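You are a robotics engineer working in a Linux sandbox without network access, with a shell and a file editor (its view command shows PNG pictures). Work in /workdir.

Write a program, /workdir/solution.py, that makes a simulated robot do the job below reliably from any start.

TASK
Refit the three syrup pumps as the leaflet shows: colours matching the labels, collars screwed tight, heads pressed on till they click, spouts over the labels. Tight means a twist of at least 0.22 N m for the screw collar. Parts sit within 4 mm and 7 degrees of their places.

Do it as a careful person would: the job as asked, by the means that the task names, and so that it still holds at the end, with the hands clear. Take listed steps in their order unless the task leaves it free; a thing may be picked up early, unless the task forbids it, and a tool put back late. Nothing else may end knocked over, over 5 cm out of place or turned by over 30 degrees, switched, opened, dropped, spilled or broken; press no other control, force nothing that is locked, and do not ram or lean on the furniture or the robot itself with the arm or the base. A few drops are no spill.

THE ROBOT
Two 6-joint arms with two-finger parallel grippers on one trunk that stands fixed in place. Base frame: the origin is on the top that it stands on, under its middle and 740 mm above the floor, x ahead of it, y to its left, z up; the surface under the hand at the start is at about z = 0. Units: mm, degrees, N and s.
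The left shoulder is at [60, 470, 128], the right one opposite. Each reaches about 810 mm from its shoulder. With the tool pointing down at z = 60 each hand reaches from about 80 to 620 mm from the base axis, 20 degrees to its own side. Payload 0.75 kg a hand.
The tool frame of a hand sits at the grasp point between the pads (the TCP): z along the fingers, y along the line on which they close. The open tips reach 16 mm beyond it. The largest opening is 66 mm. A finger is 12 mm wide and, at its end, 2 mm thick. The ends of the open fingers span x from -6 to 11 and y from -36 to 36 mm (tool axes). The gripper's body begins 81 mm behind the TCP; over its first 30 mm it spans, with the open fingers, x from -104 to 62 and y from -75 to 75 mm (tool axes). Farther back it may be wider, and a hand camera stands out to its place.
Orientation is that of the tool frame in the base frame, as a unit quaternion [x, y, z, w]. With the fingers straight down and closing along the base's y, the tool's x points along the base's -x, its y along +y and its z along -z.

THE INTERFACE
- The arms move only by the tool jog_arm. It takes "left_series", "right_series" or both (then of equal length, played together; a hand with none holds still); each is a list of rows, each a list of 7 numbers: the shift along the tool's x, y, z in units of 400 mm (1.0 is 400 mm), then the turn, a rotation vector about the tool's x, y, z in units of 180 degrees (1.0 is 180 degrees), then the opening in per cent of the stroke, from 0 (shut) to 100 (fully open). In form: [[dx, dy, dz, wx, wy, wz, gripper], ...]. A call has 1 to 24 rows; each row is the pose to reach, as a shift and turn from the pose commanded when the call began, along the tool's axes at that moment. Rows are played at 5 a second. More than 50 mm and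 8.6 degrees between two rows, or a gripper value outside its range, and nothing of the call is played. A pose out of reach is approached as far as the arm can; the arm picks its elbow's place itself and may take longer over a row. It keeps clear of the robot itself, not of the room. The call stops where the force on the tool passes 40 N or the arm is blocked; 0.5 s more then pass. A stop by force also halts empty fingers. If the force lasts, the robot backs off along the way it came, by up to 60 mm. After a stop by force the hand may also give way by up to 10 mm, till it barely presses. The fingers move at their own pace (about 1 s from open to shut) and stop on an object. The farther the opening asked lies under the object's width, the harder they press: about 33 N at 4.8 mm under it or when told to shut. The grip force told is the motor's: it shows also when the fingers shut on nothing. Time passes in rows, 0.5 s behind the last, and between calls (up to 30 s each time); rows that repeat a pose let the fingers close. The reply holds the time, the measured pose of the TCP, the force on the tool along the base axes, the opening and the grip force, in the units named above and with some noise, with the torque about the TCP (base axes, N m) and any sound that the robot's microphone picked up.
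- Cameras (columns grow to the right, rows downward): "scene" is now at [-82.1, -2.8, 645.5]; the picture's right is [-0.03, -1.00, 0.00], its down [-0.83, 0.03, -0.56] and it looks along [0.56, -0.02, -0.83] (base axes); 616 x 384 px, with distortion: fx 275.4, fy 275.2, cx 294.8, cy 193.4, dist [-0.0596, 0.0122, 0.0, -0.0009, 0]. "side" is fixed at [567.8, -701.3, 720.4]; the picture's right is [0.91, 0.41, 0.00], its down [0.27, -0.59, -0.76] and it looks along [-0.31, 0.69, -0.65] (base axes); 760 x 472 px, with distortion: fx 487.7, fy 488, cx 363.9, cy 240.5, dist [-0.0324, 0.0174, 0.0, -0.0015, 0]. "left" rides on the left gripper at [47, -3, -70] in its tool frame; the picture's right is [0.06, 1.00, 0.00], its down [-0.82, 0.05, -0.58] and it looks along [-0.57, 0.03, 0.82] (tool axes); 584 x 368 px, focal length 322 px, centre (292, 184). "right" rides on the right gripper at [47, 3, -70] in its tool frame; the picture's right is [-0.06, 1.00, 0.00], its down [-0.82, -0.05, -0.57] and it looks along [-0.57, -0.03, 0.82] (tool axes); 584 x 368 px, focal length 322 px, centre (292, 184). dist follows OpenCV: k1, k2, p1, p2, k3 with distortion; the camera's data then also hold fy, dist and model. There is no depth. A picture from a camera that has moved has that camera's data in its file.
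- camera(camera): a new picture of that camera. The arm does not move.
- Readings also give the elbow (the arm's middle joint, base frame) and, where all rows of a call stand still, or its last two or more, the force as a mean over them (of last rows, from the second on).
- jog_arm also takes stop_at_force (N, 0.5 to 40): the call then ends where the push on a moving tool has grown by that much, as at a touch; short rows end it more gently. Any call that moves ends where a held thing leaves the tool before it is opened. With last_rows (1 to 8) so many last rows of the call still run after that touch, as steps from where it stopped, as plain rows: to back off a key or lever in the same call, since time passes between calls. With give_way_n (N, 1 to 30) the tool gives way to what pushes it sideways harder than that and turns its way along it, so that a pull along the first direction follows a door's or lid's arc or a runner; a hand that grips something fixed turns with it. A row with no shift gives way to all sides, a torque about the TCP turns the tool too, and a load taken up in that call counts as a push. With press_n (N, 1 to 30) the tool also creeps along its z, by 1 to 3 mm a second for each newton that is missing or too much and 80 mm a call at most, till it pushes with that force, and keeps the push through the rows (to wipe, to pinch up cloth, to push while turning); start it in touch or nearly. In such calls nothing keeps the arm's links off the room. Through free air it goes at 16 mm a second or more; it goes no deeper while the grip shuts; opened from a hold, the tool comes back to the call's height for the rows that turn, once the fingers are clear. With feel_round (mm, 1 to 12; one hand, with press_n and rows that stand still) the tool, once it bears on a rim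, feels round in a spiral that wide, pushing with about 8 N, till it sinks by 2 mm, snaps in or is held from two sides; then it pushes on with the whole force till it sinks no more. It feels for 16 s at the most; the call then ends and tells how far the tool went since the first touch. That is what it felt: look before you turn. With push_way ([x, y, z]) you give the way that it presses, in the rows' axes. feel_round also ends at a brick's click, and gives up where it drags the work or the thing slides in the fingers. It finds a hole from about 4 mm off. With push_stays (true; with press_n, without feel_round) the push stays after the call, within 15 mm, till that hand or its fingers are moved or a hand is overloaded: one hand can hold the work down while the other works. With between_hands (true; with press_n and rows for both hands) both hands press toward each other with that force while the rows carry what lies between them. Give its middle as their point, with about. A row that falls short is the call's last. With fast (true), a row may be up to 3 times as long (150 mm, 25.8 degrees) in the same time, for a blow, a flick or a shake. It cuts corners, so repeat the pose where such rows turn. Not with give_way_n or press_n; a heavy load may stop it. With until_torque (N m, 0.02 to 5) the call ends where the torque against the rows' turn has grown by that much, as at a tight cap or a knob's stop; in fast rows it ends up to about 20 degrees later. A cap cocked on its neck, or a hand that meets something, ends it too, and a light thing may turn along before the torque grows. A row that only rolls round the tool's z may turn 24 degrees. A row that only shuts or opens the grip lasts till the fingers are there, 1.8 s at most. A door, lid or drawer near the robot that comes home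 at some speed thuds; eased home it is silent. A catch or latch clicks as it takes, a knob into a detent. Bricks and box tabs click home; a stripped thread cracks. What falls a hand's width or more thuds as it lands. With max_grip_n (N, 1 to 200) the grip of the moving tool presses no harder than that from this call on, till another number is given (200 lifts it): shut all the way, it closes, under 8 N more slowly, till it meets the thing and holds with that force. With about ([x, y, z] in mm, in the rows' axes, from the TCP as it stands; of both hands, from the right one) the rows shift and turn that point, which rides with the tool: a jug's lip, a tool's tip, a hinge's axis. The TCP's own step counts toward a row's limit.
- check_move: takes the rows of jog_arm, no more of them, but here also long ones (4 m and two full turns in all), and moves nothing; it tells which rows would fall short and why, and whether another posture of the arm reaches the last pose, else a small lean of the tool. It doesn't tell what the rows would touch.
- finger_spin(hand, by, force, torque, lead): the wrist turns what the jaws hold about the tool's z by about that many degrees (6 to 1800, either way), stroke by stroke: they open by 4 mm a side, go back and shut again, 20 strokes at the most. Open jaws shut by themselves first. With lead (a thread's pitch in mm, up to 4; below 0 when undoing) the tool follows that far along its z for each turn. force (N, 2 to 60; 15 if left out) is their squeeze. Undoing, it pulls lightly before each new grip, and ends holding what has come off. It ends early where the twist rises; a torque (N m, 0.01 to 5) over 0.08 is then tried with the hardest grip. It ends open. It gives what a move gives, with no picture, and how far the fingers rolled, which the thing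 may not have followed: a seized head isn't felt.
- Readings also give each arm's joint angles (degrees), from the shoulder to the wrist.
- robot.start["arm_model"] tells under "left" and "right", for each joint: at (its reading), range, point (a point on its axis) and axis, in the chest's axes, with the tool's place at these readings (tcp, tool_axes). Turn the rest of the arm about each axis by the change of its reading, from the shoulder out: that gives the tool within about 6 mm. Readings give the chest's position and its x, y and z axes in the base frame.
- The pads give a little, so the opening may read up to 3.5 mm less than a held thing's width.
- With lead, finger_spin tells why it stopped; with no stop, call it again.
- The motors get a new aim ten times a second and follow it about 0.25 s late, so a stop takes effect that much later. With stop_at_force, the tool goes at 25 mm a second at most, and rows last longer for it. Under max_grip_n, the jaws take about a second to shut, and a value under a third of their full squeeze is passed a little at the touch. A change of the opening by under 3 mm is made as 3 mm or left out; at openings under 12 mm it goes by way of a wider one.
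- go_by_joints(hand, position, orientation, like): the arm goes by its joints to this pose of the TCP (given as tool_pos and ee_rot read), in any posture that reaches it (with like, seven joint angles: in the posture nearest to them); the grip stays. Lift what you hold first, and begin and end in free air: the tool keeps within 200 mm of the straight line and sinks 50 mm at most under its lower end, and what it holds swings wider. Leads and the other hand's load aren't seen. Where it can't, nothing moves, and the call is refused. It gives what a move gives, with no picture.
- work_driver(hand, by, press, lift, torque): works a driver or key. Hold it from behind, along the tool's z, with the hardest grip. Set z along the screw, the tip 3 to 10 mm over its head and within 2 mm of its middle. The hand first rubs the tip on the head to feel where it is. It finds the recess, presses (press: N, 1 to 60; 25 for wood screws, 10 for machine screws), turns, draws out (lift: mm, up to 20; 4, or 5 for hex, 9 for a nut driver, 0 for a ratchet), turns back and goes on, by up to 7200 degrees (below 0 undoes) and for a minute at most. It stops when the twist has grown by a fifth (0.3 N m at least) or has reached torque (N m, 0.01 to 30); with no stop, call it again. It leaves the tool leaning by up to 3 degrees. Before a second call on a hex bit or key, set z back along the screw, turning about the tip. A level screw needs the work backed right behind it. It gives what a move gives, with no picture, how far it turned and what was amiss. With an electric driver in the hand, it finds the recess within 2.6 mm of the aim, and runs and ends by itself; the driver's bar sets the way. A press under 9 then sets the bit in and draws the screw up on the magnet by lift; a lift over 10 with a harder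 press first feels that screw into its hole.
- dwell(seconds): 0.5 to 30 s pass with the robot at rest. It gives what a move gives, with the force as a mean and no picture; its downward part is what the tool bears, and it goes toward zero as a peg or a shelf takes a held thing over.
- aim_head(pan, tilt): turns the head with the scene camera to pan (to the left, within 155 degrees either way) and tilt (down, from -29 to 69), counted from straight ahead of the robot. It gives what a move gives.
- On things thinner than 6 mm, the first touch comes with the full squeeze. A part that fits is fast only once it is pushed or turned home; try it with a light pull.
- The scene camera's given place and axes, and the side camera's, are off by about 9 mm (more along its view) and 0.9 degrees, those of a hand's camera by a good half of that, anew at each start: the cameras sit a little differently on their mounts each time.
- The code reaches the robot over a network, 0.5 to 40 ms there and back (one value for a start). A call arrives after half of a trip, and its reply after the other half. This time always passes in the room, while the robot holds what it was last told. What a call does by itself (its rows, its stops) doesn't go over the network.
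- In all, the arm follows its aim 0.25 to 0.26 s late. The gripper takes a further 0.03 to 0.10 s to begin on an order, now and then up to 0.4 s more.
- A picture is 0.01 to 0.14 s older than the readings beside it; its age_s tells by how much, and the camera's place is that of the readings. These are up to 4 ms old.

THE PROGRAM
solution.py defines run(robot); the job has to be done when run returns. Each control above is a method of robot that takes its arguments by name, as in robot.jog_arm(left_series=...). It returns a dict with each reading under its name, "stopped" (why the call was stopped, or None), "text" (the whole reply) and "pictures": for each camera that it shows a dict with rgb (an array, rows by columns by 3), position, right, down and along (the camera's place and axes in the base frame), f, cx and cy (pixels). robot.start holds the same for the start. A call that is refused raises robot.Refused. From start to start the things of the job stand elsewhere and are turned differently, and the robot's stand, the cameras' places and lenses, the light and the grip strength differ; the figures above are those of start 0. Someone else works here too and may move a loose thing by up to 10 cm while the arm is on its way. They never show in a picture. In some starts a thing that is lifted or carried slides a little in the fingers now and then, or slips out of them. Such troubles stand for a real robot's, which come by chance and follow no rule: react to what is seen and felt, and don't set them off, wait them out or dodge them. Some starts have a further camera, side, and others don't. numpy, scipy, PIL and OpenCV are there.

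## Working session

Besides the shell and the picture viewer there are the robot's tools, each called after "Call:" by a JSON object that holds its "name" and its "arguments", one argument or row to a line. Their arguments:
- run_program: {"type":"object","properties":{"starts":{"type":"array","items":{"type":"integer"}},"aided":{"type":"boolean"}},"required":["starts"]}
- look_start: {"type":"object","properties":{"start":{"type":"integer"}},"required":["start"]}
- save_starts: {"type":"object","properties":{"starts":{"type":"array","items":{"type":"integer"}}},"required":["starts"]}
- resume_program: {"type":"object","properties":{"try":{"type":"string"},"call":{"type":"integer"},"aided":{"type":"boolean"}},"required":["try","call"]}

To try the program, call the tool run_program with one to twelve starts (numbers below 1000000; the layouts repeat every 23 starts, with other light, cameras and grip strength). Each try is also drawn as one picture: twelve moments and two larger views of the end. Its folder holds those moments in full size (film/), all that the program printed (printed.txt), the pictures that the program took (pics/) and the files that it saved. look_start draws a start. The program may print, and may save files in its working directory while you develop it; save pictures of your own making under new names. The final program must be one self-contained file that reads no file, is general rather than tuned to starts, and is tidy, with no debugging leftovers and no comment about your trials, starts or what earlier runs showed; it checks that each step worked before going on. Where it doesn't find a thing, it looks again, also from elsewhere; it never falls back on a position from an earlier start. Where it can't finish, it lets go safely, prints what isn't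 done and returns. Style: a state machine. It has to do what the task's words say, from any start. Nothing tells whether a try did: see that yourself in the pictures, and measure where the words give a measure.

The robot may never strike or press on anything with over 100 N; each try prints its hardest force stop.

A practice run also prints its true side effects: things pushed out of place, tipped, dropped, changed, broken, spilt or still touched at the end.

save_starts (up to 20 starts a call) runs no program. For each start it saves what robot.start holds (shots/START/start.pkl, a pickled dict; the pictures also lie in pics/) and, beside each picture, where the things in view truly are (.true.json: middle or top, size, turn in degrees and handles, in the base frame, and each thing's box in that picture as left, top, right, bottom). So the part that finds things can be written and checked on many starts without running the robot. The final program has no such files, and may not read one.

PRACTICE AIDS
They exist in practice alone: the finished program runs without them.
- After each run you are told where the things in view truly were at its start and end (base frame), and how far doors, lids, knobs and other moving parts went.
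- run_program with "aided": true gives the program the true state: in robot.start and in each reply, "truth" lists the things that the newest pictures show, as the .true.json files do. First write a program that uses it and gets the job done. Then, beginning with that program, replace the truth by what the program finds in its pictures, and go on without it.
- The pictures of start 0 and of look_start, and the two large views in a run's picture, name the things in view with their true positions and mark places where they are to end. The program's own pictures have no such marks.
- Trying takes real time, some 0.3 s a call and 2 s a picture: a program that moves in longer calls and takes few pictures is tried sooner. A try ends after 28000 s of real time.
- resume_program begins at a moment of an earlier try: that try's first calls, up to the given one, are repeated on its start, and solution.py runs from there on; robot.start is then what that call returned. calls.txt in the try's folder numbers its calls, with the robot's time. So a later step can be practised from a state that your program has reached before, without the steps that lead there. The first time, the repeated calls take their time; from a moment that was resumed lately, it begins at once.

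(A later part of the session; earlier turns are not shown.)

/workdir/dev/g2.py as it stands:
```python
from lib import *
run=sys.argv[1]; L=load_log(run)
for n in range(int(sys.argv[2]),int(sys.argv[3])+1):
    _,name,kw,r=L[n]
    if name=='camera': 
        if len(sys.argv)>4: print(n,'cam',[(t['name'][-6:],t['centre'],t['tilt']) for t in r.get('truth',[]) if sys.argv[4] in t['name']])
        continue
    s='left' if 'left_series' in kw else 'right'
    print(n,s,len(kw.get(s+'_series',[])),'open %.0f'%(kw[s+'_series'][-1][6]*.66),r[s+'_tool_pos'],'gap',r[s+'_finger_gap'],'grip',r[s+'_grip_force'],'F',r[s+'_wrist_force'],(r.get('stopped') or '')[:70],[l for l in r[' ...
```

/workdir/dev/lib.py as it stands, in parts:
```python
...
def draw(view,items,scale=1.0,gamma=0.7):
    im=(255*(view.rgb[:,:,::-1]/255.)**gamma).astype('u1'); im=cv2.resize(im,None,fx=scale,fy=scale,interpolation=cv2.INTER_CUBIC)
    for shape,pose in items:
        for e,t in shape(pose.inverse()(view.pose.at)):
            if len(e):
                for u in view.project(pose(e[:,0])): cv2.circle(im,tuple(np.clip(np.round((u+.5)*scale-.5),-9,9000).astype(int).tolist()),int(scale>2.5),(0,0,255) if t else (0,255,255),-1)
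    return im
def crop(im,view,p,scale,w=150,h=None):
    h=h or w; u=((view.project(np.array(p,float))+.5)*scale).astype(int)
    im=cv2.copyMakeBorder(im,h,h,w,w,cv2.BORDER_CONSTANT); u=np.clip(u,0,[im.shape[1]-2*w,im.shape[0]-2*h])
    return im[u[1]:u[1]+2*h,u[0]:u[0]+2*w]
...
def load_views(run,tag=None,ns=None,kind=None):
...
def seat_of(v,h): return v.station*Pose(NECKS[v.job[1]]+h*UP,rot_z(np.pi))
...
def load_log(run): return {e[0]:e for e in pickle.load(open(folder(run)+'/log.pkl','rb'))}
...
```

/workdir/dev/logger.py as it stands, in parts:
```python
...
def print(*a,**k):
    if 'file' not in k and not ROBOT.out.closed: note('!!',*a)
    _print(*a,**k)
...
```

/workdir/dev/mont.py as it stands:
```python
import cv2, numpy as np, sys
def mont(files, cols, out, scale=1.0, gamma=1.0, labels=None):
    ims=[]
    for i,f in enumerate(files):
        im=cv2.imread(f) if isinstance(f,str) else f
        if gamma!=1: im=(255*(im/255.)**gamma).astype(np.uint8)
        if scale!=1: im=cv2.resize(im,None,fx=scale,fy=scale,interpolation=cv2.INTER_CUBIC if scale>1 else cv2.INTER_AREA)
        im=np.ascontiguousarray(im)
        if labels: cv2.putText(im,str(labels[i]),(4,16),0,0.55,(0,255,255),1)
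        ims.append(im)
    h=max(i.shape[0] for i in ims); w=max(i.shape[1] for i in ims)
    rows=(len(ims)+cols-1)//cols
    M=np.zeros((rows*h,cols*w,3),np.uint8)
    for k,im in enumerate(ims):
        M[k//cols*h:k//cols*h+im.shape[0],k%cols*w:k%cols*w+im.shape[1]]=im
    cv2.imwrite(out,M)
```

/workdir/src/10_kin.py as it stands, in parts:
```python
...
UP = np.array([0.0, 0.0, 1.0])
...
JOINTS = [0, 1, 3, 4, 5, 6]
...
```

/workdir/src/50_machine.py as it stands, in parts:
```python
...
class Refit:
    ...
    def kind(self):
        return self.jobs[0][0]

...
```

Call:
{"name": "run_program", "arguments": {
  "starts": [12,13,14,15,16,17],
  "aided": true
}}

```text
start 12: the program ran to its end; ended at 1166 s after 729 calls; force stops 1, the hardest at 41 N; side effects: none; picture: runs/022_start12/film.png
truly, at the start (base frame, mm): pump barrel middle [455.0, 278.0, 66.0], turned -108.0 degrees; pump spring middle [189.0, 333.0, 33.0], turned -77.0 degrees; orange plunger middle [145.0, 261.0, 31.0], turned -77.0 degrees; pump barrel middle [436.0, 221.0, 66.0], turned -108.0 degrees; pump spring middle [203.0, 275.0, 33.0], turned -77.0 degrees; green plunger middle [158.0, 202.0, 31.0], turned -77.0 degrees; pump barrel middle [418.0, 164.0, 66.0], turned -108.0 degrees; pump spring middle [217.0, 216.0, 33.0], turned -77.0 degrees; pink plunger middle [131.0, 319.0, 31.0], turned -77.0 degrees; screw collar middle [124.0, -156.0, 18.0], turned 88.0 degrees; orange pump head middle [333.0, -369.0, 12.0], turned -84.0 degrees; screw collar middle [168.0, -300.0, 18.0], turned 127.0 degrees; green pump head middle [164.0, -215.0, 12.0], turned -89.0 degrees; screw collar middle [221.0, -380.0, 18.0], turned 106.0 degrees; pink pump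 head middle [294.0, -265.0, 12.0], turned -64.0 degrees; syrup station middle [235.0, 0.0, 59.0], turned -90.0 degrees
truly, at the end (base frame, mm): pump barrel middle [236.0, 0.0, 84.0], turned -172.0 degrees; pump spring middle [236.0, -91.0, 108.0], turned -36.0 degrees; orange plunger middle [235.0, 90.0, 154.0], turned 24.0 degrees; pump barrel middle [235.0, -91.0, 84.0], turned -147.0 degrees; pump spring middle [236.0, -1.0, 108.0], turned -94.0 degrees; green plunger middle [236.0, 0.0, 154.0], turned -83.0 degrees; pump barrel middle [235.0, 90.0, 84.0], turned -132.0 degrees; pump spring middle [236.0, 90.0, 108.0], turned -82.0 degrees; pink plunger middle [235.0, -91.0, 154.0], turned 30.0 degrees; screw collar middle [235.0, 90.0, 124.0], turned 71.0 degrees; orange pump head middle [217.0, 90.0, 181.0], turned -90.0 degrees; screw collar middle [235.0, -90.0, 124.0], turned 47.0 degrees; green pump head middle [217.0, 0.0, 181.0], turned -90.0 degrees; screw collar middle [235.0, 0.0, 124.0], turned 107.0 degrees; pink pump head middle [217.0, -91.0, 180.0], turned -90.0 degrees; peg board middle [172.0, 270.0, 13.0], turned -76.0 degrees
insert: the orange head doesn't go in
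insert: the orange head doesn't go in
approach: the orange head isn't where it was
approach: the orange head isn't where it was
approach: the right arm didn't get there: stopped in row 2 (right hand): the force on the tool passed its limit at 41 N (the readings are from after the stop); the commanded pose is now the measured one
All three pumps are refitted.
calls 729 real 1198 cpu 110

start 13: the program ran to its end; ended at 1755 s after 872 calls; force stops 0; side effects: none; picture: runs/022_start13/film.png
truly, at the start (base frame, mm): pump barrel middle [429.0, 280.0, 66.0], turned -85.0 degrees; pump spring middle [263.0, 378.0, 33.0], turned -71.0 degrees; orange plunger middle [226.0, 302.0, 31.0], turned -71.0 degrees; pump barrel middle [434.0, 220.0, 66.0], turned -85.0 degrees; pump spring middle [283.0, 322.0, 33.0], turned -71.0 degrees; green plunger middle [246.0, 245.0, 31.0], turned -71.0 degrees; pump barrel middle [440.0, 160.0, 66.0], turned -85.0 degrees; pump spring middle [303.0, 265.0, 33.0], turned -71.0 degrees; pink plunger middle [206.0, 358.0, 31.0], turned -71.0 degrees; screw collar middle [113.0, -93.0, 18.0], turned 93.0 degrees; orange pump head middle [191.0, -405.0, 12.0], turned -129.0 degrees; screw collar middle [97.0, -268.0, 18.0], turned 101.0 degrees; green pump head middle [406.0, -98.0, 12.0], turned -76.0 degrees; screw collar middle [192.0, -318.0, 18.0], turned 105.0 degrees; pink pump head middle [420.0, -169.0, 12.0], turned -98.0 degrees; syrup station middle [235.0, 0.0, 59.0], turned -90.0 degrees
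truly, at the end (base frame, mm): pump barrel middle [235.0, 91.0, 84.0], turned -137.0 degrees; pump spring middle [235.0, 0.0, 108.0], turned -115.0 degrees; orange plunger middle [235.0, 91.0, 154.0], turned -90.0 degrees; pump barrel middle [235.0, 0.0, 84.0], turned -131.0 degrees; pump spring middle [235.0, 91.0, 108.0], turned -96.0 degrees; green plunger middle [235.0, 0.0, 154.0], turned -100.0 degrees; pump barrel middle [235.0, -90.0, 84.0], turned -137.0 degrees; pump spring middle [235.0, -89.0, 108.0], turned -101.0 degrees; pink plunger middle [236.0, -88.0, 154.0], turned -8.0 degrees; screw collar middle [235.0, -90.0, 124.0], turned 113.0 degrees; orange pump head middle [216.0, 91.0, 180.0], turned -90.0 degrees; screw collar middle [235.0, 0.0, 124.0], turned -13.0 degrees; green pump head middle [217.0, 0.0, 181.0], turned -90.0 degrees; screw collar middle [235.0, 90.0, 124.0], turned 81.0 degrees; pink pump head middle [253.0, -74.0, 177.0], turned 127.0 degrees; peg board middle [250.0, 316.0, 13.0], turned -70.0 degrees
check: the pink head isn't on the pink pump
search: no pink head is to be seen
look_at: the right arm didn't get there: out of reach
Traceback (most recent call last):
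  File "solution.py", line 2246, in run
    else: m=robot.machine=Refit(robot); m.run(m.prepare)
                                        ~~~~~^^^^^^^^^^^
  File "solution.py", line 1709, in run
    state = state()
  File "solution.py", line 1759, in search
    for view in stock.views(kind, around):
                ~~~~~~~~~~~^^^^^^^^^^^^^^
  File "solution.py", line 1492, in views
    seen &= view.showing(unseen + shift)
            ~~~~~~~~~~~~^^^^^^^^^^^^^^^^
  File "solution.py", line 250, in showing
    return sample(self.clear, self.project(points)[:, None])[:, 0] > 0.5
           ~~~~~~^^^^^^^^^^^^^^^^^^^^^^^^^^^^^^^^^^^^^^^^^^^
  File "solution.py", line 262, in sample
    return np.concatenate([cv2.remap(image, pixels[k:k + 30000], None, cv2.INTER_LINEAR)
           ~~~~~~~~~~~~~~^^^^^^^^^^^^^^^^^^^^^^^^^^^^^^^^^^^^^^^^^^^^^^^^^^^^^^^^^^^^^^^
ValueError: need at least one array to concatenate
calls 872 real 1344 cpu 250

start 14: the program ran to its end; ended at 902 s after 533 calls; force stops 0; side effects: none; picture: runs/022_start14/film.png
truly, at the start (base frame, mm): pump barrel middle [446.0, 292.0, 66.0], turned -86.0 degrees; pump spring middle [118.0, 259.0, 33.0], turned -83.0 degrees; orange plunger middle [67.0, 192.0, 31.0], turned -83.0 degrees; pump barrel middle [450.0, 233.0, 66.0], turned -86.0 degrees; pump spring middle [126.0, 200.0, 33.0], turned -83.0 degrees; green plunger middle [75.0, 133.0, 31.0], turned -83.0 degrees; pump barrel middle [455.0, 173.0, 66.0], turned -86.0 degrees; pump spring middle [134.0, 140.0, 33.0], turned -83.0 degrees; pink plunger middle [59.0, 251.0, 31.0], turned -83.0 degrees; screw collar middle [182.0, -200.0, 18.0], turned 117.0 degrees; orange pump head middle [400.0, -295.0, 12.0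], turned -143.0 degrees; screw collar middle [78.0, -261.0, 18.0], turned 113.0 degrees; green pump head middle [326.0, -216.0, 12.0], turned -96.0 degrees; screw collar middle [197.0, -346.0, 18.0], turned 90.0 degrees; pink pump head middle [302.0, -348.0, 12.0], turned -86.0 degrees; syrup station middle [235.0, 0.0, 59.0], turned -90.0 degrees
truly, at the end (base frame, mm): pump barrel middle [234.0, 91.0, 84.0], turned -151.0 degrees; pump spring middle [235.0, -90.0, 108.0], turned -11.0 degrees; orange plunger middle [234.0, 91.0, 154.0], turned -60.0 degrees; pump barrel middle [235.0, 0.0, 84.0], turned -101.0 degrees; pump spring middle [234.0, 91.0, 108.0], turned -71.0 degrees; green plunger middle [235.0, 0.0, 154.0], turned -58.0 degrees; pump barrel middle [235.0, -89.0, 84.0], turned -132.0 degrees; pump spring middle [235.0, 0.0, 108.0], turned -137.0 degrees; pink plunger middle [234.0, -89.0, 154.0], turned 20.0 degrees; screw collar middle [235.0, 90.0, 124.0], turned 96.0 degrees; orange pump head middle [216.0, 91.0, 180.0], turned -90.0 degrees; screw collar middle [235.0, -90.0, 124.0], turned -110.0 degrees; green pump head middle [217.0, 0.0, 181.0], turned -90.0 degrees; screw collar middle [235.0, 0.0, 124.0], turned -39.0 degrees; pink pump head middle [216.0, -89.0, 180.0], turned -90.0 degrees; drying stand middle [448.0, 229.0, 50.0], turned -86.0 degrees
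screw: the collar doesn't get tight
approach: the orange head isn't where it was
All three pumps are refitted.
calls 533 real 842 cpu 54

start 15: the program ran to its end; ended at 862 s after 520 calls; force stops 0; side effects: none; picture: runs/022_start15/film.png
truly, at the start (base frame, mm): pump barrel middle [431.0, 263.0, 66.0], turned -109.0 degrees; pump spring middle [214.0, 342.0, 33.0], turned -76.0 degrees; orange plunger middle [171.0, 269.0, 31.0], turned -76.0 degrees; pump barrel middle [412.0, 207.0, 66.0], turned -109.0 degrees; pump spring middle [229.0, 284.0, 33.0], turned -76.0 degrees; green plunger middle [186.0, 211.0, 31.0], turned -76.0 degrees; pump barrel middle [393.0, 150.0, 66.0], turned -109.0 degrees; pump spring middle [244.0, 225.0, 33.0], turned -76.0 degrees; pink plunger middle [156.0, 327.0, 31.0], turned -76.0 degrees; screw collar middle [94.0, -103.0, 18.0], turned 69.0 degrees; orange pump head middle [216.0, -324.0, 12.0], turned -122.0 degrees; screw collar middle [95.0, -221.0, 18.0], turned 103.0 degrees; green pump head middle [364.0, -232.0, 12.0], turned -117.0 degrees; screw collar middle [91.0, -293.0, 18.0], turned 115.0 degrees; pink pump head middle [311.0, -335.0, 12.0], turned -56.0 degrees; drying stand middle [412.0, 207.0, 50.0], turned -109.0 degrees
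truly, at the end (base frame, mm): pump barrel middle [234.0, -90.0, 84.0], turned -151.0 degrees; pump spring middle [233.0, 0.0, 108.0], turned -105.0 degrees; orange plunger middle [235.0, 90.0, 154.0], turned -80.0 degrees; pump barrel middle [234.0, 0.0, 84.0], turned -151.0 degrees; pump spring middle [235.0, 89.0, 108.0], turned -106.0 degrees; green plunger middle [234.0, 0.0, 154.0], turned -84.0 degrees; pump barrel middle [235.0, 90.0, 84.0], turned -132.0 degrees; pump spring middle [234.0, -92.0, 108.0], turned -92.0 degrees; pink plunger middle [235.0, -90.0, 154.0], turned 17.0 degrees; screw collar middle [235.0, -90.0, 124.0], turned -18.0 degrees; orange pump head middle [218.0, 90.0, 181.0], turned -90.0 degrees; screw collar middle [235.0, 90.0, 124.0], turned 112.0 degrees; green pump head middle [216.0, 0.0, 180.0], turned -90.0 degrees; screw collar middle [235.0, 0.0, 124.0], turned -44.0 degrees; pink pump head middle [216.0, -90.0, 180.0], turned -91.0 degrees; peg board middle [197.0, 281.0, 13.0], turned -75.0 degrees
All three pumps are refitted.
calls 520 real 798 cpu 53

start 16: the program ran to its end; ended at 1604 s after 787 calls; force stops 0; side effects: none; picture: runs/022_start16/film.png
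truly, at the start (base frame, mm): pump barrel middle [450.0, 322.0, 66.0], turned -100.0 degrees; pump spring middle [305.0, 345.0, 33.0], turned -116.0 degrees; orange plunger middle [225.0, 318.0, 31.0], turned -116.0 degrees; pump barrel middle [439.0, 263.0, 66.0], turned -100.0 degrees; pump spring middle [279.0, 292.0, 33.0], turned -116.0 degrees; green plunger middle [198.0, 264.0, 31.0], turned -116.0 degrees; pump barrel middle [428.0, 204.0, 66.0], turned -100.0 degrees; pump spring middle [252.0, 238.0, 33.0], turned -116.0 degrees; pink plunger middle [251.0, 372.0, 31.0], turned -116.0 degrees; screw collar middle [107.0, -119.0, 18.0], turned 106.0 degrees; orange pump head middle [327.0, -398.0, 12.0], turned -141.0 degrees; screw collar middle [100.0, -200.0, 18.0], turned 122.0 degrees; green pump head middle [221.0, -226.0, 12.0], turned -89.0 degrees; screw collar middle [69.0, -323.0, 18.0], turned 84.0 degrees; pink pump head middle [319.0, -218.0, 12.0], turned -41.0 degrees; drying stand middle [439.0, 263.0, 50.0], turned -100.0 degrees
truly, at the end (base frame, mm): pump barrel middle [234.0, 91.0, 84.0], turned 179.0 degrees; pump spring middle [236.0, -89.0, 108.0], turned -167.0 degrees; orange plunger middle [237.0, 91.0, 155.0], turned 65.0 degrees; pump barrel middle [235.0, 0.0, 84.0], turned -107.0 degrees; pump spring middle [236.0, 1.0, 108.0], turned -137.0 degrees; green plunger middle [236.0, 0.0, 154.0], turned -111.0 degrees; pump barrel middle [235.0, -89.0, 84.0], turned -142.0 degrees; pump spring middle [235.0, 91.0, 108.0], turned -153.0 degrees; pink plunger middle [235.0, -89.0, 154.0], turned -150.0 degrees; screw collar middle [235.0, 1.0, 124.0], turned 98.0 degrees; orange pump head middle [257.0, 99.0, 177.0],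 turned 115.0 degrees; screw collar middle [235.0, -89.0, 124.0], turned -88.0 degrees; green pump head middle [221.0, -226.0, 12.0], turned -89.0 degrees; screw collar middle [235.0, 91.0, 124.0], turned -168.0 degrees; pink pump head middle [319.0, -218.0, 12.0], turned -41.0 degrees; peg board middle [250.0, 308.0, 13.0], turned -117.0 degrees
carry: the left hand lost its load
check: the collar isn't on the orange pump
check: the orange head isn't on the orange pump
search: no orange head is to be seen
Not done: orange head (orange pump), green head (green pump), pink head (pink pump)
calls 787 real 1227 cpu 214

start 17: the program ran to its end; ended at 1077 s after 637 calls; force stops 1, the hardest at 40 N; side effects: none; picture: runs/022_start17/film.png
truly, at the start (base frame, mm): pump barrel middle [361.0, 392.0, 66.0], turned -88.0 degrees; pump spring middle [235.0, 345.0, 33.0], turned -92.0 degrees; orange plunger middle [173.0, 287.0, 31.0], turned -92.0 degrees; pump barrel middle [363.0, 332.0, 66.0], turned -88.0 degrees; pump spring middle [233.0, 285.0, 33.0], turned -92.0 degrees; green plunger middle [171.0, 227.0, 31.0], turned -92.0 degrees; pump barrel middle [365.0, 272.0, 66.0], turned -88.0 degrees; pump spring middle [231.0, 225.0, 33.0], turned -92.0 degrees; pink plunger middle [175.0, 347.0, 31.0], turned -92.0 degrees; screw collar middle [62.0, -106.0, 18.0], turned 80.0 degrees; orange pump head middle [392.0, -386.0, 12.0], turned -140.0 degrees; screw collar middle [186.0, -210.0, 18.0], turned 120.0 degrees; green pump head middle [349.0, -131.0, 12.0], turned -78.0 degrees; screw collar middle [185.0, -403.0, 18.0], turned 99.0 degrees; pink pump head middle [209.0, -298.0, 12.0], turned -81.0 degrees; drying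 stand middle [363.0, 332.0, 50.0], turned -88.0 degrees
truly, at the end (base frame, mm): pump barrel middle [235.0, 0.0, 84.0], turned -152.0 degrees; pump spring middle [236.0, 89.0, 108.0], turned -128.0 degrees; orange plunger middle [236.0, 89.0, 154.0], turned -17.0 degrees; pump barrel middle [236.0, 90.0, 84.0], turned -132.0 degrees; pump spring middle [235.0, 0.0, 108.0], turned -120.0 degrees; green plunger middle [235.0, 0.0, 154.0], turned -103.0 degrees; pump barrel middle [234.0, -91.0, 84.0], turned -129.0 degrees; pump spring middle [235.0, -91.0, 108.0], turned 61.0 degrees; pink plunger middle [235.0, -90.0, 154.0], turned -8.0 degrees; screw collar middle [235.0, -90.0, 124.0], turned 48.0 degrees; orange pump head middle [218.0, 89.0, 181.0], turned -90.0 degrees; screw collar middle [235.0, 90.0, 124.0], turned 89.0 degrees; green pump head middle [216.0, 0.0, 181.0], turned -90.0 degrees; screw collar middle [235.0, 0.0, 124.0], turned -25.0 degrees; pink pump head middle [216.0, -90.0, 180.0], turned -90.0 degrees; drying stand middle [363.0, 332.0, 50.0], turned -88.0 degrees
approach: the barrel isn't where it was
carry: the left hand lost its load
check: the spring isn't on the orange pump
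approach: the left arm didn't get there: stopped in row 2 (left hand): the force on the tool passed its limit at 40 N (the readings are from after the stop); the commanded pose is now the measured one
All three pumps are refitted.
calls 637 real 981 cpu 79
```

```bash
cd /workdir && for s in 13 16; do n=$(grep "head isn't on" runs/022_start$s/notes.txt | head -1 | cut -d' ' -f1); echo "== $s $n"; W=170 dev/nt 022_start$s $((n-32)) $n; done
```

```text
== 13 577
545 >> heard: snap
546 pressed 15 True [-0.5  2.  -7.4] 27.40
551 station 77 0.79 [-0.7  0.4 -0.8  0.   0.  -0.2]
551 mouth seen 0.09
551 on pump 0.60 105 0.62
551 sits [  1.1  -0.2   0.7   0.    0.  -12. ]
551 == turn_spout
561 station 145 0.87 [ 0.3 -0.2 -0.   0.   0.   0.1]
561 mouth seen 0.11
561 on pump 0.55 101 0.52
561 sits [  0.1   0.1   0.8   0.    0.  -46.5]
561 == turn_spout
570 station 116 0.88 [ 0.4 -0.2  0.5  0.   0.   0. ]
570 mouth seen 0.04
570 on pump 0.08 12 0.08
572 station 97 0.82 [-0.2 -0.1 -0.   0.   0.   0.1]
572 mouth seen 0.08
572 on pump 0.34 36 0.21
577 station 70 0.93 [ 0.4  0.5  0.9  0.   0.  -0.3]
577 mouth seen 0.28
577 on pump 0.17 18 0.09
577 !! check: the pink head isn't on the pink pump
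577 == recover
== 16 626
602 station 153 0.84 [ 0.1 -0.2  0.1  0.   0.  -0.2]
602 mouth seen 0.08
602 on pump 0.25 17 0.10
604 station 151 0.93 [ 0.4 -0.4 -0.6  0.   0.   0.2]
604 mouth seen 0.06
604 on pump 0.10 27 0.14
608 station 64 0.90 [-0.5 -0.1  1.3  0.   0.   0.1]
608 mouth seen 0.20
608 on pump 0.46 75 0.38
608 sits [ 1.6  1.7  2.7  0.   0.  37.4]
608 == turn_spout
619 station 144 0.82 [ 0.1  0.6 -1.1  0.   0.  -0.1]
619 mouth seen 0.26
619 on pump 0.08 11 0.07
621 station 119 0.87 [ 0.  -0.  -0.1  0.   0.   0. ]
621 mouth seen 0.31
621 on pump 0.11 13 0.11
626 station 59 0.92 [-0.2 -0.5  1.5  0.   0.  -0. ]
626 mouth seen 0.23
626 on pump 0.24 35 0.17
626 !! check: the orange head isn't on the orange pump
626 == recover
```

```bash
cd /workdir/dev && W=170 ./nt 022_start13 528 546; python3 g2.py 022_start13 540 570 "pink pump head" | cut -c1-190; python3 - <<'E'
from lib import *
ims=[]
for run,ns in (('022_start13',[551,561,570,572,577]),('022_start16',[602,604,608,619,621])):
    for v in load_views(run,ns=ns):
        im=crop(draw(v,[],1.3),v,seat_of(v,185).at,1.3,125); im=np.ascontiguousarray(im); cv2.putText(im,str(v.n),(5,20),0,.6,(255,255,0)); ims.append(im)
mont(ims,5,'m1.png')
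E
```

```text
528 station 178 0.90 [-0.   0.1 -0.1  0.   0.   0. ]
528 mouth seen 0.19
528 on pump 0.66 130 0.67
528 sits [-0.3 -0.   0.7  0.   0.   0.6]
528 plan pink head pink [ 445.1 -171.5    0.1] 17.26 right [ 0.  0. 20.] [ 0.3 -0.  -1. ] None
530 sighted 0.58 0.60 [0.2 0.4 0.9 0.  0.  3.7]
532 second 0.62 [-0.1  0.  -0.2  0.   0.   0.2]
533 == pick
534 gripped 27.40 [-1.8 -1.8  0.2]
538 held 0.49 0.59 [ 0.7 -0.3 -0.5] [-0.1  0.6  0. ]
538 station 151 0.91 [ 0.1 -0.6  0.3  0.   0.   0.2]
538 guide 0.83 87 0.95 [-0.5  0.3  0. ]
540 held 0.49 0.57 [-0.1 -0.   0. ] [-0.  -0.2  0. ]
540 guide 0.73 38 0.57 [-0.5  0.3  0.1]
543 mouth [ 0.1 -1.1  3.8] [-0.5  0.3  0. ]
544 in [0.4 1.7 0.1] [0.2 0.6 6. ] None
545 >> heard: snap
546 pressed 15 True [-0.5  2.  -7.4] 27.40
540 cam [('p head', [248.0, -98.0, 204.0], 0)]
541 right 4 open 0 [240.5, -96.8, 218.2] gap 27.4 grip 24.0 F [-0.1, -0.3, -0.2]  []
542 right 2 open 0 [239.6, -98.3, 216.5] gap 27.4 grip 24.3 F [1.8, 2.8, 0.7]  []
543 right 2 open 0 [238.9, -98.4, 216.7] gap 27.4 grip 24.4 F [-1.0, -2.7, -1.2]  []
544 right 3 open 0 [239.1, -95.7, 209.0] gap 27.4 grip 23.9 F [0.2, 0.6, 6.0]  []
545 right 7 open 0 [238.6, -95.0, 201.5] gap 27.4 grip 24.2 F [-0.4, 1.3, 13.2]  ['heard: snap']
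546 right 2 open 0 [238.5, -95.1, 201.5] gap 27.4 grip 24.2 F [1.7, 1.3, 9.7]  []
547 right 7 open 0 [238.5, -94.7, 201.3] gap 27.4 grip 24.1 F [1.0, -0.7, 16.9]  []
548 right 2 open 0 [238.5, -94.7, 201.3] gap 27.4 grip 24.0 F [1.3, -0.6, 9.2]  []
549 right 3 open 45 [238.2, -95.1, 198.2] gap 45.4 grip 0.0 F [0.5, 0.6, 0.6]  []
550 right 6 open 45 [250.6, -97.2, 238.3] gap 45.4 grip 0.0 F [-1.2, -3.2, -2.1]  []
551 cam [('p head', [251.0, -98.0, 180.0], 1)]
552 right 20 open 45 [245.5, -96.8, 244.7] gap 45.4 grip 0.2 F [1.5, 2.1, 0.9]  []
553 right 7 open 45 [244.3, -95.6, 248.1] gap 45.4 grip 0.1 F [0.5, 3.1, 2.2]  []
554 right 13 open 45 [244.8, -94.3, 204.4] gap 45.4 grip 0.1 F [1.5, 2.8, 0.5]  []
555 right 2 open 45 [245.5, -95.7, 202.9] gap 45.4 grip 0.0 F [1.0, 3.3, 1.0]  []
556 right 3 open 0 [245.7, -96.1, 203.0] gap 27.0 grip 24.7 F [1.1, 3.4, 0.9]  []
557 right 4 open 0 [244.8, -95.6, 202.9] gap 27.0 grip 24.2 F [-0.6, -2.6, 0.0]  []
558 right 3 open 45 [244.3, -95.4, 202.4] gap 45.0 grip 0.2 F [-0.6, -2.2, -0.1]  []
559 right 6 open 45 [243.7, -95.1, 246.7] gap 45.0 grip 0.1 F [-1.1, -2.0, -0.9]  []
560 right 3 open 66 [198.1, -104.4, 241.8] gap 65.9 grip 0.0 F [0.6, 2.2, 0.2]  []
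561 cam [('p head', [253.0, -94.0, 180.0], 2)]
562 right 10 open 45 [240.6, -94.9, 247.0] gap 45.0 grip 0.1 F [-1.3, -1.6, -1.3]  []
563 right 12 open 45 [242.2, -93.6, 204.8] gap 45.0 grip 0.3 F [0.3, 2.6, 3.0]  []
564 right 2 open 45 [241.9, -94.4, 204.1] gap 45.4 grip 0.3 F [1.6, -3.1, 1.3]  []
565 right 2 open 45 [242.5, -92.8, 203.6] gap 45.4 grip 0.6 F [0.1, -2.4, 2.4]  []
566 right 3 open 0 [245.8, -92.7, 203.8] gap 27.4 grip 24.3 F [1.1, -1.6, 2.7]  []
567 right 11 open 0 [241.9, -90.3, 203.7] gap 27.4 grip 23.2 F [1.4, 0.7, 10.6]  []
568 right 3 open 45 [239.9, -89.6, 200.6] gap 45.4 grip 0.8 F [1.7, 1.3, 5.6]  []
569 right 6 open 45 [238.8, -90.6, 242.7] gap 45.4 grip 0.0 F [-0.2, -1.9, -2.1]  []
570 cam [('p head', [253.0, -74.0, 177.0], 13)]
```

View /workdir/dev/m1.png

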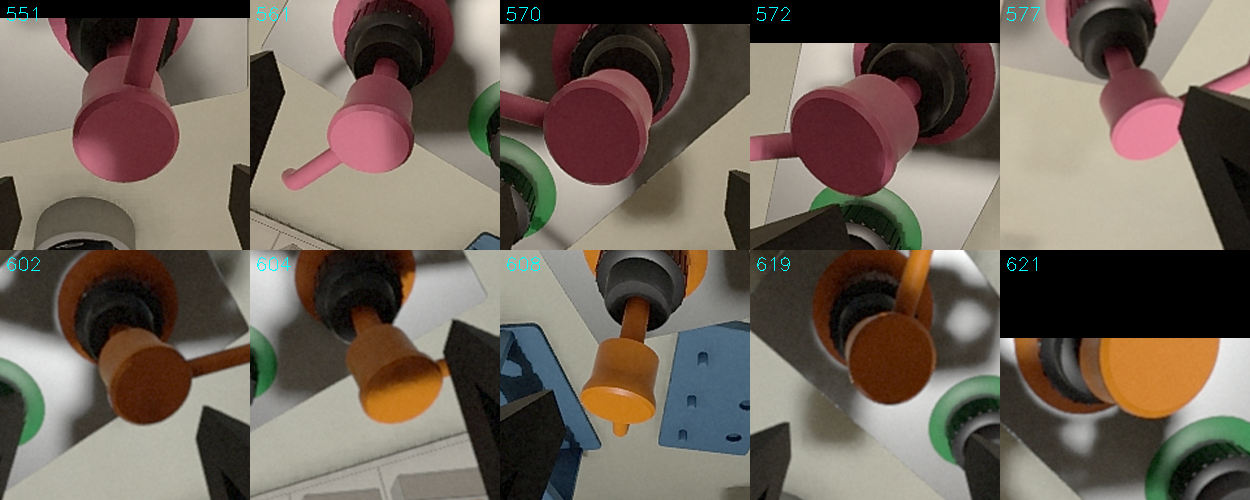

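```bash
cd /workdir/dev && grep "see pink head\|plan pink head" ../runs/022_start13/notes.txt | head; grep "see orange head\|plan orange head" ../runs/022_start16/notes.txt | head -8;  grep "see orange head\|plan orange head" ../runs/022_start14/notes.txt | head -8; W=150 ./nt 022_start16 580 602;  python3 - <<'E'
from lib import *
ims=[]
for run,a,b in (('022_start13',529,541),('022_start16',575,596)):
    for v in load_views(run,ns=range(a,b)):
        if v.tag in('approach','carry'):
            p=v.thing if v.tag=='approach' else v.tool*v.held
            im=crop(draw(v,[(v.kind.shape,p)],1.),v,p.at+15*UP,1.,200,150); im=np.ascontiguousarray(im); cv2.putText(im,str(v.n),(5,20),0,.6,(255,255,0)); ims.append(im)
mont(ims,3,'m1.png')
E
```

```text
68 see pink head 0.74 0.94 [ 444.4 -171.4    0.1] 170.88
135 see pink head 0.74 0.93 [ 444.4 -171.3    0.1] 170.87
397 see pink head 0.75 0.94 [ 444.4 -171.5    0.1] 170.60
404 see pink head 0.71 0.64 [ 445.1 -171.5    0.1] 15.00
528 plan pink head pink [ 445.1 -171.5    0.1] 17.26 right [ 0.  0. 20.] [ 0.3 -0.  -1. ] None
66 see orange head 0.78 0.95 [ 340.1 -412.1   -0.2] 129.42
135 see orange head 0.78 0.96 [ 340.1 -412.2   -0.2] 129.50
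205 see orange head 0.78 0.95 [ 340.1 -412.2   -0.2] 129.40
342 see orange head 0.78 0.95 [ 340.1 -412.1   -0.2] 129.52
420 see orange head 0.78 0.95 [ 340.1 -412.1   -0.2] 129.37
520 plan orange head orange [ 340.1 -412.1   -0.2] 6.40 right [ 0.  0. 20.] [-0.3 -0.3 -0.9] None
65 see orange head 0.70 0.86 [ 404.6 -307.    -0.1] 128.35
132 see orange head 0.70 0.88 [ 404.6 -306.9   -0.1] 128.58
459 plan orange head orange [ 404.6 -306.9   -0.1] 13.37 right [ 0.  0. 20.] [-0.3 -0.3 -0.9] None
466 see orange head 0.71 0.94 [ 356.1 -341.    -0.3] 141.69
466 plan orange head orange [ 356.1 -341.    -0.3] 5.95 right [ 0.  0. 20.] [-0.3 -0.3 -0.9] None
584 station 149 0.80 [-0.  -0.2  0.5  0.   0.  -0.2]
584 mouth seen 0.09
584 on pump 0.66 69 0.41
584 sits [ 0.3 -0.1 -1.5  0.   0.  42.5]
584 == turn_spout
593 station 144 0.83 [-0.1  0.3 -0.1  0.   0.   0.2]
593 mouth seen -0.04
593 on pump 0.49 71 0.49
593 sits [ -0.7  -0.1  -1.3   0.    0.  -18. ]
593 == turn_spout
602 station 153 0.84 [ 0.1 -0.2  0.1  0.   0.  -0.2]
602 mouth seen 0.08
602 on pump 0.25 17 0.10
```

View /workdir/dev/m1.png

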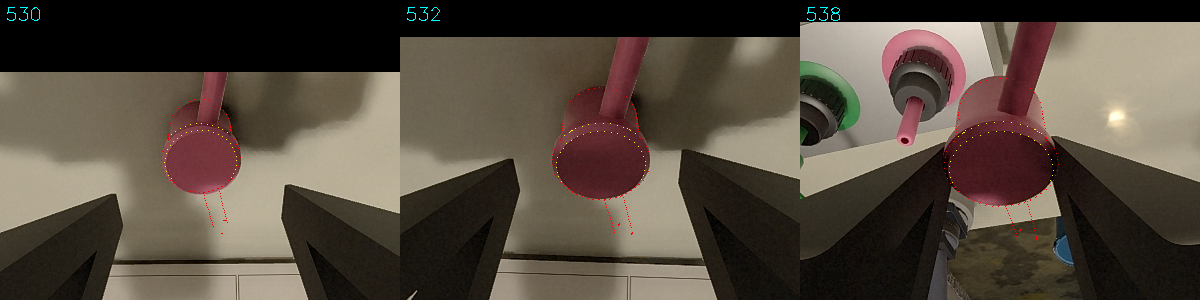

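```bash
cd /workdir/dev && W=150 ./nt 022_start16 520 584 "station\|mouth"; python3 g2.py 022_start16 520 584 "orange pump head" | grep cam | cut -c1-100; python3 - <<'E'
from lib import *
L=load_log('022_start16')
for n in range(520,626):
    if L[n][1]=='camera': print(n,[t['yaw'] for t in L[n][3]['truth'] if 'orange pump' in t['name']],end=' ')
ims=[]
for run,a,b in (('022_start16',520,585),):
    for v in load_views(run,ns=range(a,b)):
        if v.tag in('approach','carry'):
            p=v.thing if v.tag=='approach' else v.tool*v.held
            im=crop(draw(v,[(v.kind.shape,p)],1.),v,p.at+15*UP,1.,200,150); im=np.ascontiguousarray(im); cv2.putText(im,str(v.n),(5,20),0,.6,(255,255,0)); ims.append(im)
mont(ims,3,'m1.png')
E
```

```text
520 on pump 0.54 125 0.52
520 sits [ 0.4 -0.3  2.7  0.   0.  -0. ]
520 plan orange head orange [ 340.1 -412.1   -0.2] 6.40 right [ 0.  0. 20.] [-0.3 -0.3 -0.9] None
523 sighted 0.83 0.77 [ 1.2  1.6  0.6  0.   0.  -0.1]
525 second 0.74 [-0.1  0.1  0.1  0.   0.   0. ]
526 == pick
527 gripped 27.00 [-0.8 -0.5  0. ]
530 held 0.69 0.73 [-0.2 -0.  -0.4] [0.  0.6 0.7]
530 guide 0.64 35 0.90 [2.7 0.7 0. ]
532 held 0.74 0.70 [ 0.1 -0.1 -0.2] [ 0.   0.1 -0.1]
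532 guide 0.86 52 0.81 [0.9 0.6 0. ]
534 in [ 0.2 -0.2  2.4] [1.1 4.2 3.9] None
535 >> heard: snap
536 pressed 15 True [-1.5 -2.5 -6.6] 27.00
541 on pump 0.69 125 0.65
541 sits [-0.6  1.  -0.6  0.   0.   8.5]
541 == turn_spout
551 on pump 0.62 61 0.36
551 sits [-0.7 -0.1  0.4  0.   0.  34.9]
551 == turn_spout
560 on pump 0.64 65 0.38
560 sits [ 0.2  0.1 -0.3  0.   0.  37.6]
560 == turn_spout
569 on pump 0.60 67 0.39
569 sits [ 0.5  1.3 -0.1  0.   0.  39.9]
569 == turn_spout
576 on pump 0.48 75 0.50
576 sits [  0.7   0.8   1.7   0.    0.  -18. ]
576 == turn_spout
584 on pump 0.66 69 0.41
584 sits [ 0.3 -0.1 -1.5  0.   0.  42.5]
584 == turn_spout
520 cam [('p head', [327.0, -398.0, 12.0], 0)]
523 cam [('p head', [327.0, -398.0, 12.0], 0)]
525 cam [('p head', [327.0, -398.0, 12.0], 0)]
530 cam [('p head', [135.0, 99.0, 203.0], 1)]
532 cam [('p head', [220.0, 93.0, 206.0], 1)]
541 cam [('p head', [216.0, 89.0, 181.0], 2)]
551 cam [('p head', [216.0, 91.0, 181.0], 2)]
560 cam [('p head', [220.0, 101.0, 181.0], 2)]
569 cam [('p head', [230.0, 109.0, 180.0], 2)]
576 cam [('p head', [242.0, 108.0, 180.0], 2)]
584 cam [('p head', [236.0, 109.0, 180.0], 2)]
520 [-141.0] 523 [-141.0] 525 [-141.0] 530 [-91.0] 532 [-90.0] 541 [-82.0] 551 [-90.0] 560 [-125.0] 569 [-163.0] 576 [158.0] 584 [176.0] 593 [134.0] 602 [152.0] 604 [152.0] 608 [152.0] 619 [115.0] 621 [115.0] 
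```

View /workdir/dev/m1.png

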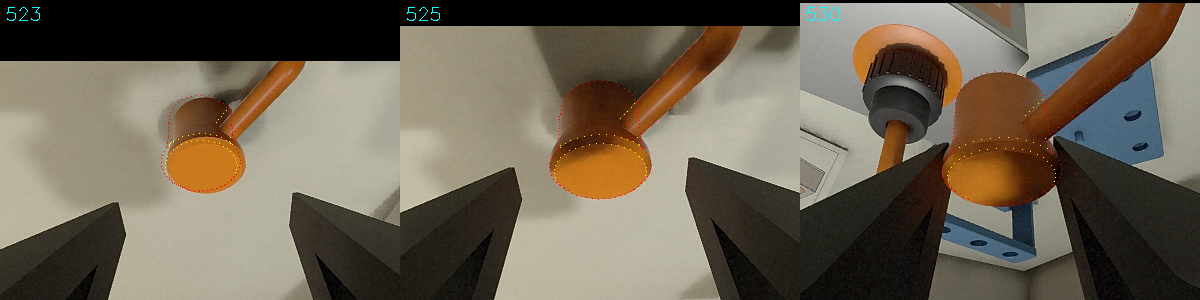

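```bash
cd /workdir/dev && grep "!!" ../runs/022_start12/notes.txt | cut -c1-80; n=$(grep "doesn't go in" ../runs/022_start12/notes.txt | head -1 | cut -d' ' -f1); W=130 ./nt 022_start12 $((n-75)) $((n-48)) "station"; echo ...; python3 g2.py 022_start12 $((n-75)) $((n+125)) "orange pump head" | grep cam | cut -c1-100 | awk 'NR%2'
```

```text
527 !! insert: the orange head doesn't go in
605 !! insert: the orange head doesn't go in
617 !! approach: the orange head isn't where it was
623 !! approach: the orange head isn't where it was
643 !! approach: the right arm didn't get there: stopped in row 2 (right hand): 
729 !! All three pumps are refitted.
729 !! calls 729 real 1198 cpu 110
452 held 0.72 0.75 [ 0.5 -0.3 -0.2] [-0.3  0.9 -0.3]
452 guide 0.80 47 0.94 [3.2 1.6 0. ]
454 held 0.73 0.68 [ 0.1  0.1 -0.2] [-0.1  0.1 -0.2]
454 guide 0.80 53 0.77 [0.6 2.  0.1]
457 mouth [-0.2 -2.7  8.2] [0.6 2.  0. ]
458 in [0.9 3.8 4.7] [-0.3  2.9  6.7] None
460 pressed 15 False [ 2.8  3.8 -3.5] 27.00
462 pressed 20 False [ 6.4  3.9 -5.3] 27.00
464 held 0.16 0.13 [-3.5  0.1 -7.8] [-0.4  2.3 -1.2]
464 guide 0.39 11 0.28 [-2.6 -3.2 -0. ]
467 mouth [-0.9 -0.8  4.6] [0.6 2.  0. ]
468 in [ 0.7 -0.3  0.9] [0.  2.8 1.1] None
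470 pressed 15 False [ 3.3  0.4 -5. ] 27.00
472 pressed 20 False [ 5.3 -0.4 -5.7] 27.00
474 held 0.26 0.15 [ -3.   -0.9 -13.9] [0.7 7.1 0.3]
474 guide 0.85 39 0.71 [-1.5  0.   0. ]
475 mouth [1.4 1.1 3.6] [-1.5  0.   0. ]
476 in [1.7 1.5 6.4] [1.6 3.4 4.7] None
478 pressed 15 False [1.6 1.8 6.6] 27.00
...
452 cam [('p head', [132.0, 101.0, 199.0], 1)]
464 cam [('p head', [217.0, 88.0, 194.0], 34)]
482 cam [('p head', [212.0, 86.0, 214.0], 49)]
502 cam [('p head', [210.0, 87.0, 218.0], 49)]
519 cam [('p head', [215.0, 88.0, 215.0], 50)]
532 cam [('p head', [220.0, 88.0, 222.0], 49)]
550 cam [('p head', [215.0, 87.0, 214.0], 50)]
568 cam [('p head', [214.0, 86.0, 218.0], 49)]
586 cam [('p head', [215.0, 85.0, 215.0], 50)]
609 cam [('p head', [338.0, -373.0, 64.0], 48)]
621 cam [('p head', [314.0, -359.0, 10.0], 84)]
627 cam [('p head', [314.0, -359.0, 10.0], 84)]
631 cam [('p head', [314.0, -359.0, 10.0], 84)]
635 cam [('p head', [314.0, -359.0, 10.0], 84)]
640 cam [('p head', [314.0, -359.0, 10.0], 84)]
651 cam [('p head', [314.0, -359.0, 10.0], 84)]
```

```bash
cd /workdir/dev && cat > g5.py <<'E'
from lib import *
run=sys.argv[1]; L=load_log(run); prev=None
for n in range(int(sys.argv[2]),int(sys.argv[3])+1):
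    _,name,kw,r=L[n]
    if name!='jog_arm': continue
    s='left' if 'left_series' in kw else 'right'; rows=np.array(kw[s+'_series']); R=Rotation.from_quat(r[s+'_ee_rot']).as_matrix()
    p=np.array(r[s+'_tool_pos']); print(n,len(rows),'cmd',(R@rows[-1,:3]*400).round(1),'moved',None if prev is None else (p-prev).round(1),'q',np.array(r[s+'_joint angles'])[JOINTS],'F',r[s+'_wrist_force']); prev=p
E
python3 g5.py 022_start12 451 470; cat > t4.py <<'E'
import glob,re,numpy as np
np.set_printoptions(precision=1,suppress=True)
for f in sorted(glob.glob('/workdir/runs/%s_*/notes.txt'%__import__('sys').argv[1])):
    job=None;out=[]
    for l in open(f):
        if '== choose' in l: job=l.split('choose')[1].split()
        if ' plan ' in l: side='L' if 'left' in l else 'R'
        m=re.match(r'(\d+) mouth \[(.*?)\]',l)
        if m: a=np.array(m[2].split(),float); n=m[1]; first=True
        m=re.match(r'\d+ in .*?\[(.*?)\]',l)
        if m and first:
            b=np.array(m[1].split(),float); first=False
            if max(np.hypot(*a[:2]),np.hypot(*b[:2]))>2: out.append(f'{n} {job[-2]}/{job[-1]} {side} {a} {b}')
    print(f.split('/')[-2]); print('\n'.join(out[:9]))
E
python3 t4.py 022
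```

```text
451 19 cmd [-123.4  485.8  169.6] moved None q [ 87.9  39.3  35.5 -21.9  89.4  44.4] F [0.3, -3.7, -2.3]
453 6 cmd [ 91.6 -10.7   7.1] moved [ 90.7 -14.3  10.3] q [ 78.2  38.   36.2 -19.7  85.9  36. ] F [-0.1, -5.5, -1.2]
455 6 cmd [-10.5   2.2  -4.9] moved [ -4.7   5.2 -13.8] q [ 78.9  37.7  39.6 -20.3  82.9  37.8] F [-0.3, 4.3, 1.5]
456 2 cmd [ -0.8   3.1 -12. ] moved [-0.9  1.1 -1.5] q [ 78.9  37.9  39.5 -20.   82.8  37.5] F [-0.6, -2.0, -0.5]
457 2 cmd [-0.6 -5.2 11. ] moved [-0.2 -3.6  4.4] q [ 78.9  38.   38.2 -20.1  84.7  36.8] F [-0.9, -3.2, -1.1]
458 4 cmd [  0.4   4.6 -15.5] moved [ 0.3  5.6 -7.4] q [ 79.2  36.3  43.3 -21.   79.1  38.6] F [-0.3, 2.9, 6.7]
459 7 cmd [ -1.7  -2.4 -46. ] moved [ 1.1  0.1 -7.9] q [ 79.2  36.7  44.1 -21.6  78.7  38.9] F [2.3, -0.2, 19.2]
460 2 cmd [ 2.8  0.7 21.6] moved [ 0.5  0.5 -0.1] q [ 79.2  36.8  44.1 -21.6  78.5  38.7] F [0.1, 0.5, 11.3]
461 7 cmd [ -2.1  -3.3 -39.5] moved [ 2.6  0.2 -1.7] q [ 79.1  36.8  44.4 -22.1  78.   38.6] F [3.0, 2.5, 23.3]
462 2 cmd [ 3.3  0.6 37.7] moved [ 0.5 -0.1  0. ] q [ 79.1  36.9  44.4 -22.3  78.   38.6] F [1.2, 0.8, 10.5]
463 6 cmd [ 0.5 -2.6 28.5] moved [-3.7 -4.   2.1] q [ 78.7  40.   37.2 -19.8  85.3  37.1] F [0.9, -2.8, -4.7]
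465 4 cmd [-5.7 -2.7 21.6] moved [-2.9  1.2 14.3] q [ 79.1  38.5  37.4 -19.9  84.4  37.1] F [1.1, 5.3, 1.4]
466 3 cmd [ 5.6 -2.4 -3.5] moved [ 0.4 -1.6 -3.3] q [ 79.1  37.2  40.7 -20.2  82.3  37.6] F [0.3, 5.9, 2.4]
467 2 cmd [  1.9   3.4 -10.8] moved [ 0.4 -0.1  0.5] q [ 79.1  37.8  39.4 -20.3  83.4  37.2] F [-0.8, -4.7, -1.6]
468 3 cmd [ 0.4 -2.2 -1.9] moved [ 1.3  0.4 -7.7] q [ 79.   36.6  43.2 -20.6  80.3  38.2] F [0.0, 2.8, 1.1]
469 7 cmd [ -2.   -2.3 -45.4] moved [ 1.3  0.5 -5.6] q [ 78.9  37.2  43.2 -20.8  80.3  38.4] F [-0.4, -0.4, 16.6]
470 2 cmd [ 1.9  1.3 23.4] moved [ 1.1  0.3 -0.1] q [ 78.9  37.1  43.5 -21.1  79.8  38.9] F [0.1, 2.9, 9.6]
022_start12
457 head/orange R [-0.2 -2.7  8.2] [0.9 3.8 4.7]
475 head/orange R [1.4 1.1 3.6] [1.7 1.5 6.4]
485 head/orange R [-1.  -2.7  5.6] [-0.6  0.2 -2. ]
504 head/orange R [ 1.2 -1.2  5. ] [ 2.6 -0.9 -0.5]
512 head/orange R [3.3 2.3 3.7] [2.5 2.3 2.2]
521 head/orange R [-2.6 -1.6  5.9] [-3.9 -1.5 -2.8]
553 head/orange R [3.  0.1 6.1] [2.  1.5 0.9]
571 head/orange R [-0.8  1.5  3.8] [0.2 2.7 1.5]
579 head/orange R [ 1.5 -1.   4.5] [ 2.4 -0.5  1.5]
022_start13
107 barrel/green L [ 2.  -0.7  7.9] [ 1.8 -0.3 84.2]
212 plunger/orange L [1.  2.1 5.7] [ 1.2 -0.7  1.9]
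230 plunger/green L [ 1.2 -2.   4.9] [ 1.3 -0.3  2.2]
420 collar/pink R [0.6 0.6 3.9] [1.3 2.2 1.4]
022_start14
204 plunger/orange L [ 0.7 -0.3  5.4] [-0.6  2.5  4.3]
022_start15
108 barrel/green L [-0.6 -2.6  4.8] [ 0.  -0.6 82.7]
127 barrel/pink L [-0.2  0.5  4.4] [ 3.3  0.5 83.4]
406 collar/pink R [1.  1.5 3.6] [2.  2.7 1. ]
508 head/pink R [-0.8 -0.5  4. ] [ 0.2  2.  -1.4]
022_start16
85 barrel/orange L [ 0.6 -2.   3. ] [-0.4  1.2 83.9]
106 barrel/green L [-1.9  1.4  3.8] [ 2.5 -0.7 80.5]
194 spring/pink L [-1.5  2.4  2.4] [-0.6  0.5 12.2]
222 plunger/orange L [ 0.1 -0.6  4.5] [-1.6  2.   3.4]
464 collar/pink L [-0.   0.1  3.9] [-2.4 -2.4  9.4]
022_start17
304 plunger/green L [-1.5  1.5  2.5] [-0.1  0.4  1.3]
410 collar/green R [-0.6  0.4  5.1] [ 1.8 -1.5  9.7]
420 collar/green R [1.2 1.  3.1] [2.5 5.  9.2]
424 collar/green R [-1.  -2.   4.5] [-1.   3.9  9.7]
430 collar/green R [-1.4  0.9  4.7] [-1.2  5.7  9.7]
436 collar/green R [ 3.7 -1.8  3.2] [0.6 1.1 7.9]
502 collar/pink R [0.5 1.9 1.8] [ 1.5 -1.6 10.7]
507 collar/pink R [-1.1 -1.5  3.5] [-0.8 -3.2 33.2]
513 collar/pink R [-0.8  0.4  4.5] [-2.6 -0.4  9. ]
```

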